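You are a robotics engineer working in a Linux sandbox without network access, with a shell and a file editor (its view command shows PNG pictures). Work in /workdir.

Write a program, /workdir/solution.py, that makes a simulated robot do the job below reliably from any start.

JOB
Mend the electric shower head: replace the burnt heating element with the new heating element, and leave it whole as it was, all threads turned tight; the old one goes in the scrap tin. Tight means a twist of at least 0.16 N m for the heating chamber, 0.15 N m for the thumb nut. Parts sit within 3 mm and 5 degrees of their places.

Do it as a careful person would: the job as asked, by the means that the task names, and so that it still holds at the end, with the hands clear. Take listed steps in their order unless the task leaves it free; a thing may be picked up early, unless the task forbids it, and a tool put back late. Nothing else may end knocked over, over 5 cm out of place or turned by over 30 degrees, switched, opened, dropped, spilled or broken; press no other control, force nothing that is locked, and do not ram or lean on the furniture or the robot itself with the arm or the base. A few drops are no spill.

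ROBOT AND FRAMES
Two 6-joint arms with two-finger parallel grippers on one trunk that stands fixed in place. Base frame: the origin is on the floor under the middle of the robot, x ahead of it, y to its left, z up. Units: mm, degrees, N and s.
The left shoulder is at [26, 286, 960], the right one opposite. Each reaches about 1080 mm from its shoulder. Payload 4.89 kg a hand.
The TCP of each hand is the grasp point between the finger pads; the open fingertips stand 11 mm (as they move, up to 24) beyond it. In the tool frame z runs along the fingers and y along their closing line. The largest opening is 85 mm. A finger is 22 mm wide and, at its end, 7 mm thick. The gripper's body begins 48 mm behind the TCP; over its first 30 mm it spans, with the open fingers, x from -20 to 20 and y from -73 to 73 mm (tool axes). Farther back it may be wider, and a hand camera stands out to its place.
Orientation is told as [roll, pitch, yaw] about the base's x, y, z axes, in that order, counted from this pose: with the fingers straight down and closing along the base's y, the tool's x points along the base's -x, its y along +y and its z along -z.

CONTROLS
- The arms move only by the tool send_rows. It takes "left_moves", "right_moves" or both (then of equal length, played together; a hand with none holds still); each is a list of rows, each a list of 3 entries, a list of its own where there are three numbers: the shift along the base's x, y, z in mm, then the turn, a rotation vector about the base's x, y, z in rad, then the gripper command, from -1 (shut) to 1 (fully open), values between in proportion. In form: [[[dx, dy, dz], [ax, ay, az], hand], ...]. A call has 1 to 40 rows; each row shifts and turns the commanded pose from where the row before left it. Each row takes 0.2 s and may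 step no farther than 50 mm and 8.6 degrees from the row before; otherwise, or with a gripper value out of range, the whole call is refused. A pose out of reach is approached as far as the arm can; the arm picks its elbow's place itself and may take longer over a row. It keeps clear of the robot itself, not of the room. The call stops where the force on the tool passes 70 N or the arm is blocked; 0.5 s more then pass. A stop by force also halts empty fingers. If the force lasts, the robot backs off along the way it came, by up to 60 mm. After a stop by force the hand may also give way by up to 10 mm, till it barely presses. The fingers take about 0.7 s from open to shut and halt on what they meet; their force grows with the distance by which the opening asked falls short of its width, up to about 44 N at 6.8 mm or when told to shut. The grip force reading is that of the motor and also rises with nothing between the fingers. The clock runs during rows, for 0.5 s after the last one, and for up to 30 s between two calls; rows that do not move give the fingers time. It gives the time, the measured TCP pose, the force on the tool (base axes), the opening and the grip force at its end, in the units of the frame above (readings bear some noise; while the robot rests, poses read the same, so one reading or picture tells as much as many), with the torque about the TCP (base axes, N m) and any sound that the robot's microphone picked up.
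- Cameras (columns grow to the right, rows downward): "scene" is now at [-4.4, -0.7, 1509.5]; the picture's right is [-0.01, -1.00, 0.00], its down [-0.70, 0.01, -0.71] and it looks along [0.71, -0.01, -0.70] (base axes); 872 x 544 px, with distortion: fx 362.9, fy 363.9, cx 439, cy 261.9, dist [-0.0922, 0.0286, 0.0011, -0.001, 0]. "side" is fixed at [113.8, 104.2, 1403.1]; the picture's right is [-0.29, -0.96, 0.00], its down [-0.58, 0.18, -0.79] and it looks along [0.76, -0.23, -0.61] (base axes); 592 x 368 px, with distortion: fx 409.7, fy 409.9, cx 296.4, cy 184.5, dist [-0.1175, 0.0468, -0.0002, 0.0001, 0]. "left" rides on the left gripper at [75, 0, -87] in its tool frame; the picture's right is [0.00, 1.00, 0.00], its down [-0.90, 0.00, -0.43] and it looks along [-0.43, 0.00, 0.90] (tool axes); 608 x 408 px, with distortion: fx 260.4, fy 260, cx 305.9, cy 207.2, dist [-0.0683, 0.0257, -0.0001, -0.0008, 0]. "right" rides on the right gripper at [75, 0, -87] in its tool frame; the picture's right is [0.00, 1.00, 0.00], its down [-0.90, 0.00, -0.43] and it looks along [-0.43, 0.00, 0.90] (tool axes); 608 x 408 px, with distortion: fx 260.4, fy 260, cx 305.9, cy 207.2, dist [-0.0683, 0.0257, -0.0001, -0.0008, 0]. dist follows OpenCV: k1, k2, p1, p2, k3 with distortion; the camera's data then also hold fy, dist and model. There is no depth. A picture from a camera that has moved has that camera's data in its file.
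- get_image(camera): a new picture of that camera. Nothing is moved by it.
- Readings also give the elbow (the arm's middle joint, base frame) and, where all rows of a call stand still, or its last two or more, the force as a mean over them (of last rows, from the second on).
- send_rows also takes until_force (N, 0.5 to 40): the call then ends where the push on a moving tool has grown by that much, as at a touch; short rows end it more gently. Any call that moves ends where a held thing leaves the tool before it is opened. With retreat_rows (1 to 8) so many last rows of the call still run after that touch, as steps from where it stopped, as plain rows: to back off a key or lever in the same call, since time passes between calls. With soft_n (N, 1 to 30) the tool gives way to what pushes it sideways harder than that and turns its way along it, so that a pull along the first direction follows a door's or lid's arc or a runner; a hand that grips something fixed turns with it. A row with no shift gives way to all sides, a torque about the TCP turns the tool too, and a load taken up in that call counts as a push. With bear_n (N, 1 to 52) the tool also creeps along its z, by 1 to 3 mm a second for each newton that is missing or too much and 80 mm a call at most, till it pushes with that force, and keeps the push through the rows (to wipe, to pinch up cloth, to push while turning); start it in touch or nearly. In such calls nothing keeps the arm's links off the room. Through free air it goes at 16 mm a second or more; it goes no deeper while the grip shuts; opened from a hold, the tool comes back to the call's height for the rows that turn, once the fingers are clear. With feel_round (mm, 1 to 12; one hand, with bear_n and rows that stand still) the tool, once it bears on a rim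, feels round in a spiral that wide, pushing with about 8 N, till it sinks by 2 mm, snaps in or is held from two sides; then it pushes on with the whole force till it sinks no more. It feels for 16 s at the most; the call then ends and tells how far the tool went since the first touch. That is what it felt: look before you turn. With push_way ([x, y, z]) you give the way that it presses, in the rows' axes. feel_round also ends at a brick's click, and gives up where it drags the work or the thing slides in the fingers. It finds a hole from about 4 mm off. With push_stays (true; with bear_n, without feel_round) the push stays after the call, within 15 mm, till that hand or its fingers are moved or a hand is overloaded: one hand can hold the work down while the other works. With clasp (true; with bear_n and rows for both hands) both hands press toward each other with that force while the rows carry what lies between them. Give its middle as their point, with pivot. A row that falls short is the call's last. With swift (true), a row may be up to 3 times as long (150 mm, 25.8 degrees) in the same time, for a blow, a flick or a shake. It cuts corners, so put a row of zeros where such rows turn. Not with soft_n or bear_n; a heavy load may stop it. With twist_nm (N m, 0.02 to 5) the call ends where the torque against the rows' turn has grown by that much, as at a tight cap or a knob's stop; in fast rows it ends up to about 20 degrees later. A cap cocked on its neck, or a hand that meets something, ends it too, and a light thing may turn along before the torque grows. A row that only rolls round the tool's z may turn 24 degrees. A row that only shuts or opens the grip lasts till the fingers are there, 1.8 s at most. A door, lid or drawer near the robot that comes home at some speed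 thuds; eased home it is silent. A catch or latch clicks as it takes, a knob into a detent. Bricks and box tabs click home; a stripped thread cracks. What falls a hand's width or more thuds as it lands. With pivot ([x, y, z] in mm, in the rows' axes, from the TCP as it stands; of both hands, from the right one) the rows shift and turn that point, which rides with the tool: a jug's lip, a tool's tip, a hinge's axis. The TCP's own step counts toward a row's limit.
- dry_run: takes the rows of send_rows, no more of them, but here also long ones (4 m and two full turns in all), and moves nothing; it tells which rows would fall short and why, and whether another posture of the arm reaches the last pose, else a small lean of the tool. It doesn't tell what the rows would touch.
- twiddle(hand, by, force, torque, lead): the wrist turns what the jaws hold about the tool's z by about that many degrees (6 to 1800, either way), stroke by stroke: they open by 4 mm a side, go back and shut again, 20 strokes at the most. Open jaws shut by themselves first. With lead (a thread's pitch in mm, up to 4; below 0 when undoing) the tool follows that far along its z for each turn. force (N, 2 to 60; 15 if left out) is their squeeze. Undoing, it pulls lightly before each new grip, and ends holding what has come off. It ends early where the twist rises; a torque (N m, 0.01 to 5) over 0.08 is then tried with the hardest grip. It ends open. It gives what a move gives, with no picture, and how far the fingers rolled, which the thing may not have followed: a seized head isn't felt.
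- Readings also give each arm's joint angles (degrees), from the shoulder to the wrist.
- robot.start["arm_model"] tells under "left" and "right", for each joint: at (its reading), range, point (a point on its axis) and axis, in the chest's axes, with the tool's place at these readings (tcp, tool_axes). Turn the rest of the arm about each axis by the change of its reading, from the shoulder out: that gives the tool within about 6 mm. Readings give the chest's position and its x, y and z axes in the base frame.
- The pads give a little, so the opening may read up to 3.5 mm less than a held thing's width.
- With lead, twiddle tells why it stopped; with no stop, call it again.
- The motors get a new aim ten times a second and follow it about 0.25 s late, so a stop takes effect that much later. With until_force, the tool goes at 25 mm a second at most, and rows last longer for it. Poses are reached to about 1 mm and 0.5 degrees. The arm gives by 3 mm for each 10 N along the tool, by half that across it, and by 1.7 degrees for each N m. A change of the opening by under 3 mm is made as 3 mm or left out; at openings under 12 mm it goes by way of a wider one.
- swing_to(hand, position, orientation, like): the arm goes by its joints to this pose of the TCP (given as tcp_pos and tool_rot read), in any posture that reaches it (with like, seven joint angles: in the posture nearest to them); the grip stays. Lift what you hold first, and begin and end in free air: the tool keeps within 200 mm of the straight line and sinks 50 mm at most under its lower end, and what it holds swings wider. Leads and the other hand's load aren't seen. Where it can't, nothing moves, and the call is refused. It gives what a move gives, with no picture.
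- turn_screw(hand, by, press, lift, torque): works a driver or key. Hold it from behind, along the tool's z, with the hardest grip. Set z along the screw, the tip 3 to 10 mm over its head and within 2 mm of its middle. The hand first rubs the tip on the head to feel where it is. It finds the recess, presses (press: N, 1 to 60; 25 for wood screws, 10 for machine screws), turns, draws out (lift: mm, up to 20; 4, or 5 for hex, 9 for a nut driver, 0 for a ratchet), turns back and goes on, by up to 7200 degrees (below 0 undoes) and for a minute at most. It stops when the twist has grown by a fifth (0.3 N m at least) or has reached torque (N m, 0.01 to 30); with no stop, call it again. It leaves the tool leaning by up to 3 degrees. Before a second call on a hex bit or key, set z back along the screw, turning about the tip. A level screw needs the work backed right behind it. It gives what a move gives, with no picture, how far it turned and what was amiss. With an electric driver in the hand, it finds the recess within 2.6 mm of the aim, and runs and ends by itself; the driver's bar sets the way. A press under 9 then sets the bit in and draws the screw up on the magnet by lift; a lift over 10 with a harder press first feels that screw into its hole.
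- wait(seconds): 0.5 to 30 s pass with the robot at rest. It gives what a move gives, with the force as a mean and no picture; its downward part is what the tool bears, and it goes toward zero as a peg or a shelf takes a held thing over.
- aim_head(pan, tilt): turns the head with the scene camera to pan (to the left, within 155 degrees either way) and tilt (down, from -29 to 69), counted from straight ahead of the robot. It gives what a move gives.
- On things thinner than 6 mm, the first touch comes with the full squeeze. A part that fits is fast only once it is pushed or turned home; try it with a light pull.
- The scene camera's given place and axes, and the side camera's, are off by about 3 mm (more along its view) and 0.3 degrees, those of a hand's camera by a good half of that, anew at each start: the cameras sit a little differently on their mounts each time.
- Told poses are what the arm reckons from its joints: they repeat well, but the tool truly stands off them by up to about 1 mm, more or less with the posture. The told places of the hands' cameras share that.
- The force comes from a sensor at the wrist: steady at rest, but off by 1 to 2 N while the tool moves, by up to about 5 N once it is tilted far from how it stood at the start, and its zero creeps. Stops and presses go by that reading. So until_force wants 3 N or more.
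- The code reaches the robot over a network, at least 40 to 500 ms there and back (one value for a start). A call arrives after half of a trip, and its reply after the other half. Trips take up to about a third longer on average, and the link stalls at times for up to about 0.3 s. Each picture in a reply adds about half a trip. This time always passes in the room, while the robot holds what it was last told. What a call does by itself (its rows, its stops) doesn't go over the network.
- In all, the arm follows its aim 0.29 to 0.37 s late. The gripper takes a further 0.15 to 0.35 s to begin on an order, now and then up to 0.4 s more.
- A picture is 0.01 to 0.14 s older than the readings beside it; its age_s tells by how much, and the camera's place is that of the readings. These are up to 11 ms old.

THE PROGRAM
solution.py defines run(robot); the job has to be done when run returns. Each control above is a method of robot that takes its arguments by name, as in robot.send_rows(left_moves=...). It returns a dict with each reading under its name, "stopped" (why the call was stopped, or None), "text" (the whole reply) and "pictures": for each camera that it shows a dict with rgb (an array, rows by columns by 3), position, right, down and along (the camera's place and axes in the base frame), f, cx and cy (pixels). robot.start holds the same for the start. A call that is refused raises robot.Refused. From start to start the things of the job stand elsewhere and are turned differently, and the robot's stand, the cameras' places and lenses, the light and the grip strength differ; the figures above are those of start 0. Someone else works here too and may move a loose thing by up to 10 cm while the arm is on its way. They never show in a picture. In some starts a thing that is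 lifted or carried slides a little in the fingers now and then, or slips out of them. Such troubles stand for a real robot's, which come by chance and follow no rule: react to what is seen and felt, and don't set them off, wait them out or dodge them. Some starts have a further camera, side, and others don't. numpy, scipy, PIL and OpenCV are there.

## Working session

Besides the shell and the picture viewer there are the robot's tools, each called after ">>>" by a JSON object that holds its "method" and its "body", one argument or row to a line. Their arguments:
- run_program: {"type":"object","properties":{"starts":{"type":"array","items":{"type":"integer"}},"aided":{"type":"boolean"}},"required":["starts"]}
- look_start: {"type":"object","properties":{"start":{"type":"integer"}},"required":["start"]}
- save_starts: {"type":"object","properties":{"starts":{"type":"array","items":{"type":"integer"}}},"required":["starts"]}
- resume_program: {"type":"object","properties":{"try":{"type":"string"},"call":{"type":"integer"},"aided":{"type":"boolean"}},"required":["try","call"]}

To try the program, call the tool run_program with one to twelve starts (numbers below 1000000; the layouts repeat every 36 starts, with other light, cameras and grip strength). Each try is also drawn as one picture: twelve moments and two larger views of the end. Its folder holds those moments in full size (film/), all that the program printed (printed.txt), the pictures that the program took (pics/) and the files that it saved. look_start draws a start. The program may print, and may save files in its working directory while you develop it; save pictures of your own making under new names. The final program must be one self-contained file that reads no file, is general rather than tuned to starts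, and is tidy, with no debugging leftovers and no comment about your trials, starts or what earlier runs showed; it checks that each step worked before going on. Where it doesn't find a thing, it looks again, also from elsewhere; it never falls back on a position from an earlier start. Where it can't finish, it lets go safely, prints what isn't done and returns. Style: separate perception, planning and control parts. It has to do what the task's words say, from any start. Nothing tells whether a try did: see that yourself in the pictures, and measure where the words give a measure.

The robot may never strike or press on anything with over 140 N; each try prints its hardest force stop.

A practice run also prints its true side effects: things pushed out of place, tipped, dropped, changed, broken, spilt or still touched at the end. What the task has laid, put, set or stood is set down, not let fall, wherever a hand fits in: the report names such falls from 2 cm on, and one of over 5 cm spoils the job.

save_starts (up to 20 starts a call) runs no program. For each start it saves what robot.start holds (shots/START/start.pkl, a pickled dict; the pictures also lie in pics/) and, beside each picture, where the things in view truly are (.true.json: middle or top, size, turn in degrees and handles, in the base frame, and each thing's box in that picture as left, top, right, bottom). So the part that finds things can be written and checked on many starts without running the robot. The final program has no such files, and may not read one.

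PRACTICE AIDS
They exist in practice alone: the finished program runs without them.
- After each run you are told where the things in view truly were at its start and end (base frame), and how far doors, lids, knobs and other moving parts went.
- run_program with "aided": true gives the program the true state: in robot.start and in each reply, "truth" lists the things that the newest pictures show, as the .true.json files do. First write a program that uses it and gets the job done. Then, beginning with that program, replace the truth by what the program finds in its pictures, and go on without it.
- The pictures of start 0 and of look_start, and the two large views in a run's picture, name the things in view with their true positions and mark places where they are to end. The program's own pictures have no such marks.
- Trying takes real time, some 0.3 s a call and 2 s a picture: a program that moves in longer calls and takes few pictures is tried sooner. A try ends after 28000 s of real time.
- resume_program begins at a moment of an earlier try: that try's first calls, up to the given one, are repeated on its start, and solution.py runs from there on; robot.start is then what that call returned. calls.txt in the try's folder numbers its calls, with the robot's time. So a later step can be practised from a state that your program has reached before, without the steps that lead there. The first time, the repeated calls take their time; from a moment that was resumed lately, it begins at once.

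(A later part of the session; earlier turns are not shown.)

```bash
cd /workdir; cat src/40_kin.py src/45_plan.py src/50_control.py
```

```text
# ======================================================================================
# Planning
# ======================================================================================

HEADROOM = 16.0     # kept between a hand, or what it holds, and a thing that it passes over
CARRY_HEIGHT = STUD_TOP + HEADROOM + 4      # at which a held part's foot passes over all things


class Kinematics:
    """Closed-form model of one arm, in its elbow-up posture, and the balls that fill its shape."""

    def __init__(self, start, hand):
        model = start["arm_model"][hand]
        points = np.array(model["point"], float)
        axes = np.array(model["axis"], float)
        self.side = 1.0 if hand == "right" else -1.0
        self.shoulder = points[0] + np.array(start["chest position"])
        across = axes[1]
        flat = points - np.outer(points @ across, across)
        tool_z = axes[6] * self.side
        self.upper = np.linalg.norm(flat[3] - flat[1])
        self.fore = np.linalg.norm(flat[4] - flat[3])
        self.wrist = abs((points[6] - points[5]) @ axes[5])
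        self.flange = (np.array(model["tcp"]) - points[5]) @ tool_z
        self.offset = (points[5] - points[0]) @ across
        self.limits = np.array(model["range"], float)[[0, 1, 3, 4, 5, 6]]

    def solve(self, positions, axes):
        """Joint angles (n by 6) and the arm's joints in space for n poses; NaN where out of reach."""
        positions, axes = np.reshape(positions, (-1, 3)), np.reshape(axes, (-1, 3, 3))
        tool_x, tool_z = axes[:, :, 0], axes[:, :, 2]
        centre = positions - self.flange * tool_z
        rel = centre - self.shoulder
        with np.errstate(invalid="ignore", divide="ignore"):
            swing = np.arctan2(rel[:, 1], rel[:, 0]) - np.arcsin(self.offset / np.hypot(rel[:, 0], rel[:, 1]))
            out = np.stack([np.cos(swing), np.sin(swing), 0 * swing], 1)
            across = np.cross(UP, out)
            link = np.cross(tool_z, across)
            link /= np.linalg.norm(link, axis=1, keepdims=True)
            knee = centre - self.wrist * link
            far, high = np.sum((knee - self.shoulder) * out, 1), knee[:, 2] - self.shoulder[2]
            bend = np.arccos((far ** 2 + high ** 2 - self.upper ** 2 - self.fore ** 2) / (2 * self.upper * self.fore))
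            lift = np.arctan2(far, high) - np.arctan2(self.fore * np.sin(bend), self.upper + self.fore * np.cos(bend))
            nod = lift + bend - np.arctan2(-link[:, 2], np.sum(link * out, 1))
            lean = np.arccos(self.side * np.sum(tool_z * across, 1))
        roll = self.side * np.arctan2(np.sum(np.cross(-link, tool_x) * tool_z, 1), -np.sum(link * tool_x, 1))
        angles = np.degrees(np.stack([self.side * swing, lift, bend, nod, lean, roll], 1))
        elbow = self.shoulder + self.upper * (np.sin(lift)[:, None] * out + np.cos(lift)[:, None] * UP)
        return angles, dict(across=across * self.side, elbow=elbow, knee=knee, link=link, centre=centre)

    def reaches(self, positions, axes, wrist=3.0):
        """Whether each pose is reached with the elbow bent and every joint short of its end."""
        angles, _ = self.solve(positions, axes)
        spare = np.array([4, 4, 14, 4, 4, wrist])
        with np.errstate(invalid="ignore"):
            inside = np.all((angles > self.limits[:, 0] + spare) & (angles < self.limits[:, 1] - spare), 1)
            return inside & (np.abs(angles[:, 4] - 90) < 68)

    def wrist_angle(self, pose):
        """The last joint's angle, counted as a turn about the tool's z."""
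        return float(self.solve(pose.position, pose.axes)[0][0, 5] * self.side)

    def glide(self, start, goal, step):
        """Poses at even steps from one pose to another, rolling the way round that the last joint allows."""
        normal = np.cross(start.axes[:, 2], goal.axes[:, 2])
        angle = np.arctan2(np.linalg.norm(normal), start.axes[:, 2] @ goal.axes[:, 2])
        swing = normal / max(np.linalg.norm(normal), 1e-9) * angle
        roll = bearing((start.axes.T @ Rotation.from_rotvec(-swing).as_matrix() @ goal.axes)[:, 0])
        roll += 360 * np.round(np.nan_to_num(self.wrist_angle(goal) - self.wrist_angle(start) - roll) / 360)
        shift = goal.position - start.position
        count = int(np.ceil(max(np.linalg.norm(shift) / step, np.hypot(np.degrees(angle), roll) / 8.3, 1)))
        return [Pose(start.position + shift * share,
                     Rotation.from_rotvec(swing * share).as_matrix() @ start.axes @ turn(UP, roll * share))
                for share in np.arange(1, count + 1) / count]

    def balls(self, positions, axes, opening, grasp=None):
        """Centres (n by m by 3) and radii (m) of balls that cover the arm, its hand and what it holds."""
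        positions, axes = np.reshape(positions, (-1, 3)), np.reshape(axes, (-1, 3, 3))
        _, j = self.solve(positions, axes)
        tool_z, across = axes[:, :, 2], j["across"]
        links = [(self.shoulder + 138 * across, j["elbow"] + 138 * across, 62, 8),
                 (j["elbow"] + 150 * across, j["elbow"] - 20 * across, 84, 4),
                 (j["elbow"] + 7 * across, j["knee"] - 127 * across, 46, 10),
                 (j["knee"] - 145 * across, j["knee"], 46, 5),
                 (j["knee"] - 25 * j["link"], j["centre"], 46, 4),
                 (j["centre"] - 25 * tool_z, j["centre"] + 95 * tool_z, 46, 4)]
        centres = [a + (b - a) * t for a, b, _, n in links for t in np.linspace(0, 1, n)]
        radii = [r for _, _, r, n in links for _ in range(n)]
        hand = np.concatenate([hand_balls(opening), grasp.balls()]) if grasp else hand_balls(opening)
        in_space = positions[:, None] + np.einsum("nij,mj->nmi", axes, hand[:, :3])
        return np.concatenate([np.stack(centres, 1), in_space], 1), np.concatenate([radii, hand[:, 3]])


def hand_balls(opening):
    """Balls (x, y, z, radius in the tool's frame) that cover the gripper and its camera."""
    half, tip = opening / 2, finger_reach(opening)
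    balls = [(0, 0, -118, 42), (0, 0, -92, 40), (0, 0, -72, 28), (52, 0, -112, 20), (78, 0, -96, 24),
             (-42, -10, -118, 20), (-42, 10, -118, 20), (-42, -10, -98, 20), (-42, 10, -98, 20)]
    for side in (-1, 1):
        balls += [(x, side * (half + 4), tip - z, 7) for x in (-6, 6) for z in (6, 18, 30)]
        balls += [(x, side * (half + 12), tip - 48, 14) for x in (-7, 7)]
        balls += [(0, side * (half * 0.5 + 36), -42, 17), (0, side * (half * 0.25 + 44), -68, 19)]
    return np.array(balls, float)



def gaps_to_posts(centres, radii, posts):
    """For each pose, the least gap between its balls and some upright cylinders."""
    low, high = centres.min((0, 1)) - 150, centres.max((0, 1)) + 150
    posts = posts[np.all((posts[:, :2] > low[:2]) & (posts[:, :2] < high[:2]), 1) & (posts[:, 3] > low[2])]
    gaps = np.full(len(centres), 100.0)
    for x, y, radius, top in posts:
        aside = np.hypot(centres[..., 0] - x, centres[..., 1] - y) - radius
        above = centres[..., 2] - top
        gap = np.hypot(np.maximum(aside, 0), np.maximum(above, 0)) + np.minimum(np.maximum(aside, above), 0)
        gaps = np.minimum(gaps, (gap - radii).min(1))
    return gaps


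def gaps_to_balls(centres, radii, other_centres, other_radii):
    gaps = cdist(centres.reshape(-1, 3), other_centres.reshape(-1, 3)).reshape(*centres.shape[:2], -1)
    return (gaps - radii[:, None] - np.ravel(other_radii)).min((1, 2))


def stand_off(hold, share=1.0):
    """A pose on the left hand's line of approach to the pipe. At its far end, the hand is higher than the head."""
    return hold.advanced(-90 * share).raised(60 * share)


class Planner:
    """Chooses poses and ways that an arm reaches, and that keep it clear of the things and of the other arm."""
    ARM_GAP = 8.0       # wanted between the two arms on top of what is wanted between an arm and a thing

    def __init__(self, layout, arms):
        self.layout, self.left, self.right = layout, arms["left"], arms["right"]
        self.tried_places = []

    def outward(self, xy):
        """The way from the right shoulder to a place."""
        return bearing(xy - self.right.model.shoulder[:2])

    def in_reach(self, xy, height):
        """Whether the upright right hand gets so high over a place."""
        return bool(self.right.model.reaches(at(xy, TABLE_Z + height), tool_axes(self.outward(xy)))[0])

    def within_reach(self, xy, height):
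        """The nearest place to another over which the upright right hand gets so high."""
        places = (xy - back * heading(self.outward(xy)) for back in range(0, 300, 4))
        return next((place for place in places if self.in_reach(place, height)), xy)

    def gaps(self, arm, poses, opening, grasp=None, but=()):
        """The room round the arm, and round what it holds, in each pose; far below zero if out of reach."""
        positions, axes = np.array([p.position for p in poses]), np.array([p.axes for p in poses])
        gaps = np.full(len(poses), -999.0)
        good = arm.model.reaches(positions, axes)
        if good.any():
            centres, radii = arm.model.balls(positions[good], axes[good], opening, grasp)
            other = self.left if arm is self.right else self.right
            gaps[good] = np.minimum(gaps_to_posts(centres, radii, self.layout.obstacles(but)),
                                    gaps_to_balls(centres, radii, *other.balls()) - self.ARM_GAP)
        return gaps

    def route(self, arm, goal, grasp=None, wanted=14.0):
        """Corners of a way through free air to a pose, or None. A long way leads over all that can be shifted."""
        start = arm.pose
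        at_start, at_goal = self.gaps(arm, [start, goal], arm.opening, grasp)
        if at_goal < 0:
            return None
        over_all = TABLE_Z + self.layout.tallest + HEADROOM + (grasp.foot[2] if grasp else finger_reach(0))
        ways = [[goal]] if distance(start.position, goal.position) < 25 else []
        for z in np.arange(over_all, TABLE_Z + 380, 20.0):
            up, over = start.at_least(z), goal.at_least(z)
            ways += [[up, over, goal], [up, Pose(up.position, goal.axes), over, goal], [up, Pose(over.position, start.axes), over, goal]]
        for least, corners in product((wanted, wanted / 3), ways):
            poses = [pose for a, b in zip([start] + corners, corners) for pose in arm.model.glide(a, b, 12.0)]
            from_ends = cdist([pose.position for pose in poses], [start.position, goal.position])
            needed = np.minimum((0.1 * from_ends + (max(at_start, -30), at_goal)).min(1) - 1, least)
            if np.all(self.gaps(arm, poses, arm.opening, grasp) >= needed):
                return corners
        return None

    def best_yaw(self, poses_at, opening, grasp=None, but=(), yaws=None, prefer=None):
        """The right hand's yaw whose poses, as poses_at(yaw) gives them, leave room, near a preferred one; and that room."""
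        prefer = self.right.pose.yaw if prefer is None else prefer
        yaws = prefer + np.arange(-180.0, 180.0, 15.0) if yaws is None else np.asarray(yaws, float)
        poses = [pose for yaw in yaws for pose in poses_at(yaw)]
        gaps = self.gaps(self.right, poses, opening, grasp, but).reshape(len(yaws), -1).min(1)
        best = np.argmax(np.minimum(gaps, 16.0) - np.abs(wrap(yaws - prefer)) / 45.0)
        return float(yaws[best]), float(gaps[best])

    def way_to_take(self, part, lying, prefer):
        """The grasp and the yaw to take a part with, and the room that they leave. Upright fingers are preferred."""
        pose = self.layout.pose_of(part)
        if lying:
            options = [(lean, [pose.yaw + 180 * (lean < 0)]) for lean in (60.0, -60.0, 78.0, -78.0)]
        else:
            options = [(lean, None) for lean in (0.0, 15.0, 25.0, 35.0)]
        found = []
        for lean, yaws in options:
            grasp = Grasp.planned(part, lean)
            yaw, room = self.best_yaw(lambda yaw: [grasp.around(pose.raised(lift), yaw) for lift in (0, 20, 40, CARRY_HEIGHT)],
                                      self.right.opening, but=(part,), yaws=yaws, prefer=prefer)
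            found.append((min(room, 16.0) - 14.0 * bool(lean), grasp, yaw, room))
        return max(found, key=lambda entry: entry[0])[1:]

    def turned_back(self, xy):
        """The yaw from which the upright right hand has most room to turn clockwise over a place."""
        pose = Pose.upright(xy, TABLE_Z + STUD_TOP, self.outward(xy))
        return pose.yaw + self.right.model.wrist_angle(pose) + WRIST_RANGE

    def lookout(self, xy, side, grasp):
        """A pose from which the right hand's camera sees a place from above and from some side, or None."""
        yaw = self.outward(xy) + side
        poses = [Pose.upright(xy - back * heading(yaw), TABLE_Z + height, yaw)
                 for back in (30, 90, 150, 210) for height in (220, 280)]
        gaps = self.gaps(self.right, poses, self.right.opening, grasp)
        return next((pose for pose, gap in zip(poses, gaps) if gap > 20), None)

    def work_poses(self):
        """Poses of the right hand that span its work at the head."""
        grasp = Grasp.planned(CHAMBER)
        return [grasp.upright(self.layout.head.xy, CHAMBER.seat + lift, yaw) for lift in (0, 50, 100) for yaw in range(0, 360, 20)]

    def hold_poses(self, right_poses):
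        """Poses in which the left hand takes the pipe and leaves room for some poses of the right hand, the best first."""
        head = self.layout.head
        pipe, across = at(heading(head.yaw), 0), at(heading(head.yaw + 90), 0)
        grip = head.point(PIPE_GRIP, 0, PIPE_HEIGHT)
        centres, radii = self.right.model.balls([p.position for p in right_poses], [p.axes for p in right_poses], CHAMBER.width + 16)
        posts, found = self.layout.obstacles(but=("pipe",)), []
        for lean, roll, flip in product(range(-12, 66, 4), range(-48, 49, 8), (0, 180)):
            pose = Pose.upright(grip, grip[2] + 13.0, head.yaw + flip).turned(across, lean, grip).turned(pipe, roll, grip)
            way = [stand_off(pose, share) for share in (0, 0.15, 0.3, 0.5, 1)]
            positions, axes = [p.position for p in way], [p.axes for p in way]
            if not self.left.model.reaches(positions, axes, wrist=12.0).all():
                continue
            balls, sizes = self.left.model.balls(positions, axes, PIPE_OPENING)
            to_things = gaps_to_posts(balls, sizes, posts).min()
            to_table = (balls[..., 2] - sizes).min() - TABLE_Z
            to_right = gaps_to_balls(balls[::2], sizes, centres, np.broadcast_to(radii, centres.shape[:2])).min()
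            if min(to_things - 4, to_table - 1, to_right - 8) > 0:
                worth = min(to_things, 18) + min(to_table, 8) + min(to_right, 26) - abs(roll) / 5 - abs(lean - 50) / 10
                found.append((worth, pose))
        return [pose for _, pose in sorted(found, key=lambda pair: -pair[0])]

    def can_work(self):
        """Whether both hands can do their share where the head is."""
        return self.in_reach(self.layout.head.xy, CARRY_HEIGHT + FACE.hang) and bool(self.hold_poses(self.work_poses()))

    def way_to_pipe(self, right_poses):
        """The best pose to hold the pipe in, and the left hand's way to its stand-off."""
        for pose in self.hold_poses(right_poses):
            corners = self.route(self.left, stand_off(pose), wanted=35.0)
            if corners:
                return pose, corners
        raise Failure("the left hand cannot reach the shower head's pipe")

    def resting_place(self, grasp):
        """A free spot near the head, not tried before and off the way to its pipe, with the yaw to set a part down in."""
        part, head = grasp.part, self.layout.head
        places = grid(head.xy, 324, 324, 12).reshape(-1, 2)
        kept_free = [(*xy, 10) for xy in self.tried_places + [head.point(along, 0, 0)[:2] for along in (120, 150, 180)]]
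        posts = np.concatenate([self.layout.obstacles()[:, :3], kept_free])
        room = np.minimum((cdist(places, posts[:, :2]) - posts[:, 2]).min(1), self.layout.table.room_at(places) - 15)
        reach = np.linalg.norm(places - self.right.model.shoulder[:2], axis=1)
        cost = np.linalg.norm(places - head.xy, axis=1) + np.maximum(reach - 820, 0)
        for margin, wanted in ((42, 15), (30, 10), (18, 6)):
            free = np.flatnonzero(room > part.radius + margin)
            for xy in places[free[np.argsort(cost[free])]][:250]:
                def column(yaw):
                    return [grasp.upright(xy, lift, yaw) for lift in (0, 40, 80, CARRY_HEIGHT)]

                if self.in_reach(xy, CARRY_HEIGHT + part.hang + 1):
                    yaw, gap = self.best_yaw(column, part.width + 26, grasp)
                    if gap > wanted:
                        self.tried_places.append(xy)
                        return Spot(xy, yaw)
        raise Failure(f"there is no free place for the {part.name}")

    def tin_pose(self, grasp):
        """A pose that lays the held element, leaning far over, on the tin's floor."""
        tin, found = self.layout.tin, []
        for lean, way, flip in product(range(20, 56, 5), range(-90, 91, 15), (0, 180)):
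            outward = self.outward(tin.xy) + way
            foot = at(tin.xy + 18 * heading(outward), TABLE_Z + TIN_FLOOR + 6)
            pose = grasp.around(Pose(foot, turn(UP, outward) @ turn(LEFTWARD, -lean)), outward + flip)
            gap = self.gaps(self.right, [pose, pose.raised(35), pose.raised(70)], grasp.part.width + 14, grasp).min()
            found.append((min(gap, 14.0) * 2 - abs(lean - 40) / 2 - abs(way) / 15, gap, pose))
        _, gap, pose = max(found, key=lambda entry: entry[0])
        if gap < 1:
            raise Blocked("the scrap tin is out of reach")
        return pose


# ======================================================================================
# Control
# ======================================================================================

class Arm:
    """Moves one arm and its fingers, and gives its readings."""
    GIVE = 0.3      # mm for each N along the tool
    SLACK = 1.3     # how far the measured pose may be from the commanded one in free air

    def __init__(self, rig, hand):
        self.rig, self.hand = rig, hand
        self.model = Kinematics(rig.readings, hand)
        self.aim, self.asked = self.pose, self.opening
        self.held_width = None
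        self.idle_lift = self.idle_twist = 0.0

    def _reading(self, name):
        return self.rig.readings[f"{self.hand}_{name}"]

    @property
    def pose(self):
        return Pose(np.array(self._reading("tcp_pos"), float), tool_axes(*self._reading("tool_rot")[::-1]))

    @property
    def opening(self):
        return float(self._reading("gripper_width"))

    @property
    def lift(self):
        """The upward force on the tool."""
        return self._reading("wrist_force")[2] - self.idle_lift

    @property
    def twist(self):
        """The torque on the tool about the vertical."""
        return self._reading("ft_torque")[2] - self.idle_twist

    def tare(self):
        """Take the force and torque in free air as zero."""
        self.rest()
        self.idle_lift, self.idle_twist = self._reading("wrist_force")[2], self._reading("ft_torque")[2]

    def balls(self):
        centres, radii = self.model.balls(self.pose.position, self.pose.axes, self.opening)
        return centres[0], radii

    def send(self, steps, still=0, **options):
        """Run steps of (shift, rotation vector), then rest for some rows. Returns why it stopped, or None."""
        fingers = float(np.clip(self.asked / 42.5 - 1, -1, 1))
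        steps = list(steps) + [(np.zeros(3), np.zeros(3))] * still
        for first in range(0, len(steps), 40):
            batch = steps[first:first + 40]
            rows = [[shift.tolist(), rotation.tolist(), fingers] for shift, rotation in batch]
            reply = self.rig.call("send_rows", **{f"{self.hand}_moves": rows}, **options)
            stopped = reply["stopped"] or next((name for name in reply if "out of reach" in name), None)
            self._note(batch, stopped, options)
            if self.held_width and not self._holds(self.held_width):
                self.held_width = None
                raise Setback(f"what the {self.hand} hand held has slipped out")
            if stopped:
                return stopped
        return None

    def _note(self, steps, stopped, options):
        """Keep track of the commanded pose, which the measured one follows only roughly."""
        start, seen = self.aim, self.pose
        for shift, rotation in steps:
            self.aim = Pose(self.aim.position + shift, Rotation.from_rotvec(rotation).as_matrix() @ self.aim.axes)
        line = self.aim.position - start.position
        if stopped and "row's line" in stopped and line.any():
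            self.aim = start.shifted(line * ((seen.position - start.position) @ line) / (line @ line))
        elif stopped or not self.held_width and np.linalg.norm(seen.position - self.aim.position) > self.SLACK:
            self.aim = seen
        elif "bear_n" in options:
            self.aim = self.aim.raised(seen.position[2] - self.GIVE * options["bear_n"] - self.aim.position[2])

    def follow(self, poses, **options):
        steps = [(b.position - a.position, Rotation.from_matrix(b.axes @ a.axes.T).as_rotvec())
                 for a, b in zip([self.aim] + poses, poses)]
        return self.send(steps, **options)

    def move(self, corners, step=45.0):
        """Go through free air along straight lines, pausing at each corner."""
        poses, here = [], self.aim
        for corner in corners:
            if np.linalg.norm(corner.position - here.position) + 100 * np.abs(corner.axes - here.axes).max() > 0.3:
                poses += ([here] if poses else []) + self.model.glide(here, corner, step)
                here = corner
        stopped = self.follow(poses)
        if not stopped and np.linalg.norm(self.pose.position - here.position) > self.SLACK:
            self.aim = self.pose
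            stopped = self.follow(self.model.glide(self.aim, here, step))
        if stopped:
            raise Blocked(f"the {self.hand} hand was stopped on its way")

    def feel(self, goal, force, step=5.0):
        """Go slowly toward a pose, and tell whether something was touched on the way."""
        return bool(self.follow(self.model.glide(self.aim, goal, step), until_force=force))

    def nudge(self, height, step=1.5, still=2):
        """Raise (or lower) the commanded pose, whatever load the tool bears."""
        count = max(int(np.ceil(abs(height) / step)), 1)
        self.send([(UP * height / count, np.zeros(3))] * count, still)

    def ease(self):
        """Rise or sink till the tool hardly pushes or pulls."""
        for _ in range(5):
            if abs(self.lift) > 2.0:
                self.nudge(1.4 * self.GIVE * self.lift, 3.0, 3)

    def untwist(self):
        """Turn till the tool hardly twists."""
        self.rest()
        for _ in range(8):
            if abs(self.twist) > 0.06:
                self.roll(1.5 * np.sign(self.twist), still=3)

    def tug(self):
        """Pull lightly at what the fingers hold, and tell whether it is fast."""
        start = self.pose.position[2]
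        for _ in range(8):
            self.nudge(1.5, still=3)
            if self.lift < -3.5:
                self.ease()
                return True
            if self.pose.position[2] > start + 3.5:
                break
        return False

    def roll(self, degrees, rise=0.0, step=22.0, **options):
        """Turn the upright tool about the vertical, anticlockwise as seen from above. Returns why it stopped, or None."""
        count = max(int(np.ceil(abs(degrees) / step)), 1)
        return self.send([(UP * rise / count, UP * np.radians(degrees) / count)] * count, **options)

    def roll_room(self):
        """How far the upright tool can still turn clockwise (below zero) and anticlockwise."""
        wrist = self.model.wrist_angle(self.pose)
        return wrist - WRIST_RANGE, wrist + WRIST_RANGE

    def rest(self):
        """Stand still for a moment, so that the force readings are steady."""
        self.send([], still=3)

    def open(self, opening):
        self.asked, self.held_width = min(opening, 85.0), None
        if abs(self.opening - self.asked) > 2:
            self.send([], still=2)

    def grip(self, width, squeeze=0.0):
        """Shut the fingers, and tell whether they hold something of that width."""
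        self.asked = squeeze
        self.send([], still=2)
        self.held_width = width if self._holds(width) else None
        return bool(self.held_width)

    def _holds(self, width):
        return max(width - 4.5, self.asked + 1.2) < self.opening < width + 2.5


class Rig:
    """The robot, with its latest readings, its arms and its cameras."""

    def __init__(self, robot):
        self.robot, self.readings = robot, dict(robot.start)
        self.arms = {hand: Arm(self, hand) for hand in ("left", "right")}
        self.mount = np.zeros(6)
        self.heard = ""

    def call(self, control, **arguments):
        reply = getattr(self.robot, control)(**arguments)
        self.readings.update(reply)
        self.heard += str(reply.get("heard") or "")
        return reply

    def view(self, camera, picture):
        arms = {hand: (arm.pose, arm.opening, *arm.balls()) for hand, arm in self.arms.items()}
        view = View(picture, arms, camera if camera in arms else None)
        return view.correct(self.mount) if camera == "right" else view

    def first_views(self):
        return [self.view(camera, picture) for camera, picture in self.robot.start["pictures"].items()]

    def look(self, camera):
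        return self.view(camera, self.call("get_image", camera=camera)["pictures"][camera])

    def face(self, xy):
        """Turn the scene camera toward a place on the table."""
        sight = at(xy, TABLE_Z) - self.robot.start["pictures"]["scene"]["position"]
        self.call("aim_head", pan=bearing(sight), tilt=min(bearing((np.hypot(*sight[:2]), -sight[2])), 65.0))
```

```bash
cd /workdir; cat src/30_see.py src/33_shape.py
```

```text
# ======================================================================================
# Perception
# ======================================================================================

FAINT_EDGE = 0.014      # change of colour for each pixel that grain and noise stay under


def ramp(values, low, high):
    """0 at low and 1 at high, whichever of them is the larger."""
    return np.clip((values - low) / (high - low), 0.0, 1.0)


class View:
    """One picture with its camera, its colours and the pixels that the robot itself hides."""

    def __init__(self, picture, arms, hand=None):
        """arms maps each hand to (pose, opening, ball centres, ball radii); hand is the one it rides on."""
        self.rgb = np.asarray(picture["rgb"], np.float32) / 255
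        self.focal = np.array([picture["f"], picture.get("fy", picture["f"])])
        self.middle = np.array([picture["cx"], picture["cy"]])
        self.dist = np.array(picture.get("dist", np.zeros(5)), float)
        self.told_position = np.array(picture["position"], float)
        self.told_axes = np.array([picture["right"], picture["down"], picture["along"]], float).T
        self.position, self.axes = self.told_position, self.told_axes
        self.arms, self.hand = arms, hand
        self.tool = arms[hand][0] if hand else None
        self.in_the_way = ()
        self._maps = {}

    def correct(self, mount):
        """Apply the error of the camera's mount: a shift and a rotation vector in the tool's axes."""
        self.position = self.told_position + self.tool.axes @ mount[:3]
        self.axes = Rotation.from_rotvec(self.tool.axes @ mount[3:]).as_matrix() @ self.told_axes
        return self

    def _masked_anew(self, **changes):
        view = copy(self)
        vars(view).update(changes, _maps={name: image for name, image in self._maps.items() if name != "clear"})
        return view

    def close_up(self):
        """The view of what the hand holds, which the other arm does not hide."""
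        return self._masked_anew(arms={self.hand: self.arms[self.hand]})

    def past(self, grasp):
        """The view of what lies beyond a held part."""
        pose = grasp.pose(self.tool)
        return self._masked_anew(in_the_way=[pose.point(np.concatenate([ring(radius + 1, low), ring(radius + 1, high)]))
                                             for radius, low, high in grasp.part.steps])

    def between(self, posts):
        """The view of what is not behind some upright cylinders (x, y, radius, top)."""
        return self._masked_anew(in_the_way=[np.concatenate([ring(radius + 2, TABLE_Z), ring(radius + 2, top)]) + (x, y, 0)
                                             for x, y, radius, top in posts])

    def pixel_size(self, point):
        return float(np.linalg.norm(point - self.position) / self.focal[0])

    def in_picture(self, point, margin):
        """Whether a point is in the field of view, or within some mm of it."""
        return bool(np.all(np.abs(self.project(point) - self.middle) < self.middle + margin / self.pixel_size(point)))

    def project(self, points):
        """Pixels of points; those far outside the field of view come out far outside the picture."""
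        local = (np.asarray(points, float) - self.position) @ self.axes
        depth = np.maximum(local[..., 2], 1e-3)
        x, y = local[..., 0] / depth, local[..., 1] / depth
        r2 = np.minimum(x * x + y * y, 3.0)
        k1, k2, p1, p2, k3 = self.dist
        gain = 1 + r2 * (k1 + r2 * (k2 + r2 * k3))
        x, y = np.clip(x, -9, 9), np.clip(y, -9, 9)
        bent = np.stack([x * gain + 2 * p1 * x * y + p2 * (r2 + 2 * x * x),
                         y * gain + p1 * (r2 + 2 * y * y) + 2 * p2 * x * y], -1)
        return bent * self.focal + self.middle

    def rays(self, pixels):
        matrix = np.array([[self.focal[0], 0, self.middle[0]], [0, self.focal[1], self.middle[1]], [0, 0, 1]])
        flat = cv2.undistortPointsIter(np.asarray(pixels, float).reshape(-1, 1, 2), matrix, self.dist,
                                       None, None, (3, 30, 1e-7)).reshape(-1, 2)
        return np.column_stack([flat, np.ones(len(flat))]) @ self.axes.T

    def on_level(self, pixels, z):
        """Where the rays of these pixels meet the level z."""
        rays = self.rays(pixels)
        return self.position + rays * ((z - self.position[2]) / rays[:, 2:])

    @staticmethod
    def read(image, pixels):
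        """Values of an image between its pixels; zero outside it."""
        shape = pixels.shape[:-1]
        flat = pixels.reshape(-1, 2).astype(np.float32)
        flat = np.concatenate([flat, np.zeros((1024 - len(flat) % 1024, 2), np.float32)]).reshape(-1, 1024, 2)
        values = cv2.remap(image, flat, None, cv2.INTER_LINEAR, borderMode=cv2.BORDER_CONSTANT)
        return values.reshape((-1,) + image.shape[2:])[:int(np.prod(shape))].reshape(shape + image.shape[2:])

    def map(self, name):
        """An image that tells for each pixel how far it is 'clear' of the robot or of some colour, or its 'slant'."""
        if name not in self._maps:
            self._maps.update({"clear": self._clear, "slant": self._slant}.get(name, self._colours)())
        return self._maps[name]

    def _slant(self):
        """The way in which the colour changes, as a vector of twice the angle that is short where it is faint."""
        smooth = cv2.GaussianBlur(np.sqrt(self.rgb + 0.02), (0, 0), 0.7)
        dx, dy = (cv2.Sobel(smooth, -1, *order, scale=1 / 8) for order in ((1, 0), (0, 1)))
        xx, yy, xy = (cv2.GaussianBlur((a * b).sum(2), (0, 0), 0.8) for a, b in ((dx, dx), (dy, dy), (dx, dy)))
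        return dict(slant=np.dstack([xx - yy, 2 * xy]) / (xx + yy + FAINT_EDGE ** 2)[..., None])

    def edges_near(self, pixels, normals, reach):
        """Along each normal, the offset of the sharpest change of colour within reach, and how plain it is."""
        offsets = np.arange(-reach - 1.0, reach + 1.01, 0.25)
        across = pixels[:, None] + normals[:, None] * offsets[:, None]
        along = normals[:, None, ::-1] * (1, -1)
        colours = np.mean([self.read(self.rgb, across + along * side) for side in (-1.0, 0.0, 1.0)], 0)
        change = np.linalg.norm(ndimage.gaussian_filter1d(colours, 2.2, axis=1, order=1, mode="nearest"), axis=2) * 4
        peaks = (change[:, 1:-1] > change[:, :-2]) & (change[:, 1:-1] >= change[:, 2:]) & (np.abs(offsets[1:-1]) <= reach)
        best = np.argmax(peaks * change[:, 1:-1] * np.exp(-(offsets[1:-1] / reach) ** 2), 1)
        rows = np.arange(len(best))
        before, top, after = (change[rows, best + step] for step in range(3))
        between = 0.125 * (after - before) / np.maximum(2 * top - before - after, 1e-9)
        plain = peaks[rows, best] * ramp(top, FAINT_EDGE, 4 * FAINT_EDGE) * (self.read(self.map("clear"), pixels) > 0.99)
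        return offsets[best + 1] + np.clip(between, -0.25, 0.25), plain

    def _colours(self):
        hue, sat, val = cv2.split(cv2.cvtColor(cv2.GaussianBlur(self.rgb, (0, 0), 0.7), cv2.COLOR_RGB2HSV))
        hue = wrap(hue - 90) + 90

        def hues(low, high, soft):
            return ramp(hue, low - soft, low) * ramp(hue, high + soft, high)

        maps = dict(
            wood=hues(24.5, 46, 3) * ramp(sat, 0.18, 0.27) * ramp(sat, 0.74, 0.64) * ramp(val, 0.15, 0.28),
            floor=hues(13, 22, 3) * ramp(sat, 0.55, 0.68),
            red=hues(-12, 10, 5) * ramp(sat, 0.30, 0.48) * ramp(val, 0.06, 0.14))
        return {name: image.astype(np.float32) for name, image in maps.items()}

    def _clear(self):
        clear = np.ones(self.rgb.shape[:2], np.uint8)
        solids = list(self.in_the_way)
        for hand, (pose, opening, centres, radii) in self.arms.items():
            if hand == self.hand:
                solids += [pose.point(corners) for corners in gripper_solids(opening)]
            else:
                solids += [self._outline(centre, radius + 3) for centre, radius in zip(centres, radii)]
        for points in solids:
            points = points[(points - self.position) @ self.axes[:, 2] > 5]
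            if len(points) > 2:
                cv2.fillConvexPoly(clear, cv2.convexHull(np.round(self.project(points)).astype(np.int32)), 0)
        return dict(clear=cv2.erode(clear, np.ones((5, 5)), borderValue=0).astype(np.float32))

    def _outline(self, centre, radius):
        sight = centre - self.position
        across = np.linalg.svd(sight[None])[2][1:]
        return centre + ring(radius * 1.08, 0, 12)[:, :2] @ across


def gripper_solids(opening):
    """Corners (tool frame) of convex pieces that cover the gripper as its own camera sees it."""
    half, tip = opening / 2, finger_reach(opening)

    def plate(outline, x=11.0):
        return np.array([(x, y, z) for y, z in outline], float)

    pad = [(y, z) for y in (half, half + 7.5) for z in (tip - 3, tip - 38)]
    heel = [(half + 6, tip - 11), (half + 11.5, tip - 13), (half + 15, tip - 45), (half, tip - 45)]
    links = [(half - 1, tip - 42), (half + 32, tip - 44), (half + 34, tip - 52), (max(63, half + 34), -62), (min(half - 2, 16), -62)]
    fingers = [np.concatenate([plate(pad), plate(pad, -9.0)]), plate(heel), plate(links)]
    return [plate(product((-30, 30), (-52, -66)))] + [piece * (1, side, 1) for piece in fingers for side in (1, -1)]


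@dataclass(frozen=True, eq=False)
class Turned:
    """A round piece. Its profile of (radius, height) goes up the outside and inward over the top."""
    profile: tuple
    place: Pose = Pose(np.zeros(3), np.eye(3))

    def lifted(self, height):
        return Turned(self.profile, self.place.raised(height))

    def strokes(self, eye):
        """Short pieces (n by 2 by 3) of the rims and outlines that show from there."""
        profile, eye = np.array(self.profile, float), self.place.local(eye)
        runs = np.diff(profile, axis=0)
        normals = runs[:, ::-1] * (1, -1) / np.linalg.norm(runs, axis=1, keepdims=True)
        toward, far, strokes = np.arctan2(eye[1], eye[0]), np.hypot(*eye[:2]), []

        def spot(radius, z, angle):
            return np.stack(np.broadcast_arrays(radius * np.cos(toward + angle), radius * np.sin(toward + angle), z), -1)

        for (radius, z), below, above in zip(profile[1:], normals, normals[1:]):
            angles = np.linspace(0, 2 * np.pi, int(14 + 1.6 * radius), endpoint=False)
            lower, upper = (n[0] * (far * np.cos(angles) - radius) + n[1] * (eye[2] - z) > 0 for n in (below, above))
            convex = below[0] * above[1] > below[1] * above[0]
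            shown = convex & ((lower != upper) | (lower & upper & (below @ above < 0.6)))
            strokes.append(spot(radius, z, angles[shown, None] + (-0.02, 0.02)))
        for start, run, normal in zip(profile, runs, normals):
            cosine = (start[0] - normal[1] * (eye[2] - start[1]) / max(normal[0], 1e-6)) / max(far, 1e-6)
            count = int(np.linalg.norm(run) / 4)
            if normal[0] > 0.3 and abs(cosine) < 1 and count:
                points = start + run * ((np.arange(count)[:, None, None] + [[0.45], [0.55]]) / count)
                strokes += [spot(points[..., 0], points[..., 1], side * np.arccos(cosine)) for side in (-1, 1)]
        return self.place.point(np.concatenate(strokes))

    def hides(self, points, eye):
        """Which of some points lie behind this piece."""
        points, eye = self.place.local(points), self.place.local(eye)
        hidden = np.zeros(len(points), bool)
        for start, end in zip(self.profile, self.profile[1:]):
            for radius, z in np.linspace(start, end, 2 + int((end[1] - start[1]) / 5)) if end[1] > start[1] else ():
                share = (z - points[:, 2]) / (eye[2] - points[:, 2])
                crossing = points[:, :2] + share[:, None] * (eye[:2] - points[:, :2])
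                hidden |= (share > 1e-3) & (share < 1) & (np.linalg.norm(crossing, axis=1) < radius - 0.4)
        return hidden


@dataclass(frozen=True, eq=False)
class Oblong:
    """A level rectangular edge without its corners. With a depth, the lower edges of its near sides show too."""
    length: float
    width: float
    z: float
    corner: float = 1.5
    depth: float = 0.0

    def strokes(self, eye):
        strokes = []
        for axis, side in product((0, 1), (-1, 1)):
            aside, half = np.roll((self.length / 2, self.width / 2), axis)
            heights = [self.z] + [self.z - self.depth] * bool(self.depth and side * eye[axis] > aside + 0.1 * eye[2])
            for z, along in product(heights, np.linspace(self.corner - half, half - self.corner, int(3 + half / 3))):
                strokes.append([(*np.roll((side * aside, along + step), axis), z) for step in (-0.2, 0.2)])
        return np.array(strokes)

    def hides(self, points, eye):
        return np.zeros(len(points), bool)


@dataclass(frozen=True, eq=False)
class Shape:
    """How a thing looks: its pieces, the hindmost first, and pieces in front of them whose edges do not count."""
    pieces: tuple
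    screens: tuple = ()
    period: float = 0.0     # the turn after which it looks the same again, unless it is round

    def strokes(self, view, pose):
        """Short pieces of the edges that a view shows of the thing in a pose, in the thing's own frame."""
        eye, strokes = pose.local(view.position), np.zeros((0, 2, 3))
        for piece in self.pieces + self.screens:
            if piece not in self.screens:
                strokes = np.concatenate([strokes, piece.strokes(eye)])
            strokes = strokes[~piece.hides(strokes.mean(1), eye)]
        return strokes


def drum(radius, low, high, hole=0.0):
    return Turned(((0, low), (radius, low), (radius, high), (hole, high)) + (((hole, high - 3),) if hole else ()))


def on_its_side(part):
    wall = [(radius - 0.2, z) for radius, low, high in part.steps for z in (low, high)]
    return Shape((Turned(((0, 0), *wall, (0, part.height)), part.on_its_side),), period=360)


PIPE = Turned(((PIPE_RADIUS, PIPE_START), (PIPE_RADIUS, PIPE_END), (0, PIPE_END)), Pose(UP * PIPE_HEIGHT, turn(LEFTWARD, 90)))
BODY_WALL = ((0, 0), (44, 0), (49.7, 12), (50.3, 26), (50.3, BODY_HEIGHT))
FACE_WALL = ((48.8, 18), (47.1, 35.6), (0, 35.6))
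FACE_HUB = drum(14.3, 36, 47.8, 4.7)
ELEMENT = (drum(12.1, 9, 41), drum(12.15, 41, 53))
SHAPES = {
    NUT: Shape((drum(13.05, 0, 14, 4.5),)),
    SEAL: Shape((drum(11.4, 0, 8, 4.8),)),
    FACE: Shape((Turned(((0, 0), (50.2, 0)) + FACE_WALL), FACE_HUB)),
    SIEVE: Shape((drum(32, 0, 2.6), drum(11, 2.6, 14, 4.8))),
    CHAMBER: Shape((drum(23.9, 0, 58), drum(3.8, 58, 103.5))),
    OLD: Shape(ELEMENT), NEW: Shape(ELEMENT)}
SEATED_SHAPES = {**SHAPES, FACE: Shape((Turned(FACE_WALL), FACE_HUB))}
LYING_SHAPES = {part: on_its_side(part) for part in (CHAMBER, OLD, NEW)}
SPARE = Shape(tuple(piece.lifted(ELEMENT_IN_BLOCK) for piece in ELEMENT))
BLOCK = Shape((Oblong(BLOCK_SIDE, BLOCK_SIDE, BLOCK_BASE), Oblong(BLOCK_STEP, BLOCK_STEP, BLOCK_TOP)) + SPARE.pieces, period=90)
SLOT = Shape((Oblong(15.5, 9.3, BLOCK_TOP),), period=180)
TIN = Shape((Oblong(TIN_LENGTH - 1, TIN_WIDTH - 1, TIN_RIM, corner=12, depth=TIN_RIM - 1),), period=180)


def part_shape(part, lying):
    return (LYING_SHAPES if lying else SHAPES)[part]


def head_shape(fitted):
    """The shower head, without its pipe, with some of its parts on it."""
    def on_seat(part, count=None):
        return tuple(piece.lifted(part.seat) for piece in SHAPES[part].pieces[:count] if part in fitted)

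    if FACE in fitted:
        wall = BODY_WALL + tuple((radius, z + FACE.seat) for radius, z in FACE_WALL)
        pieces = (Turned(wall), FACE_HUB.lifted(FACE.seat)) + on_seat(SEAL) + on_seat(NUT)
    else:
        pieces = (Turned(BODY_WALL + ((46.8, BODY_HEIGHT), (46.8, BODY_HEIGHT - 5))),)
        if CHAMBER in fitted:
            pieces += on_seat(CHAMBER, 1) + on_seat(SIEVE)
        else:
            pieces += (drum(19.5, RING_TOP - 12, RING_TOP, 15.5),) + on_seat(OLD) + on_seat(NEW)
    if CHAMBER in fitted and NUT not in fitted:
        pieces += (drum(3.8, max([SIEVE.seat] + [part.seat + part.height for part in fitted if part is not CHAMBER]), STUD_TOP - 0.5),)
    return Shape(pieces)
```

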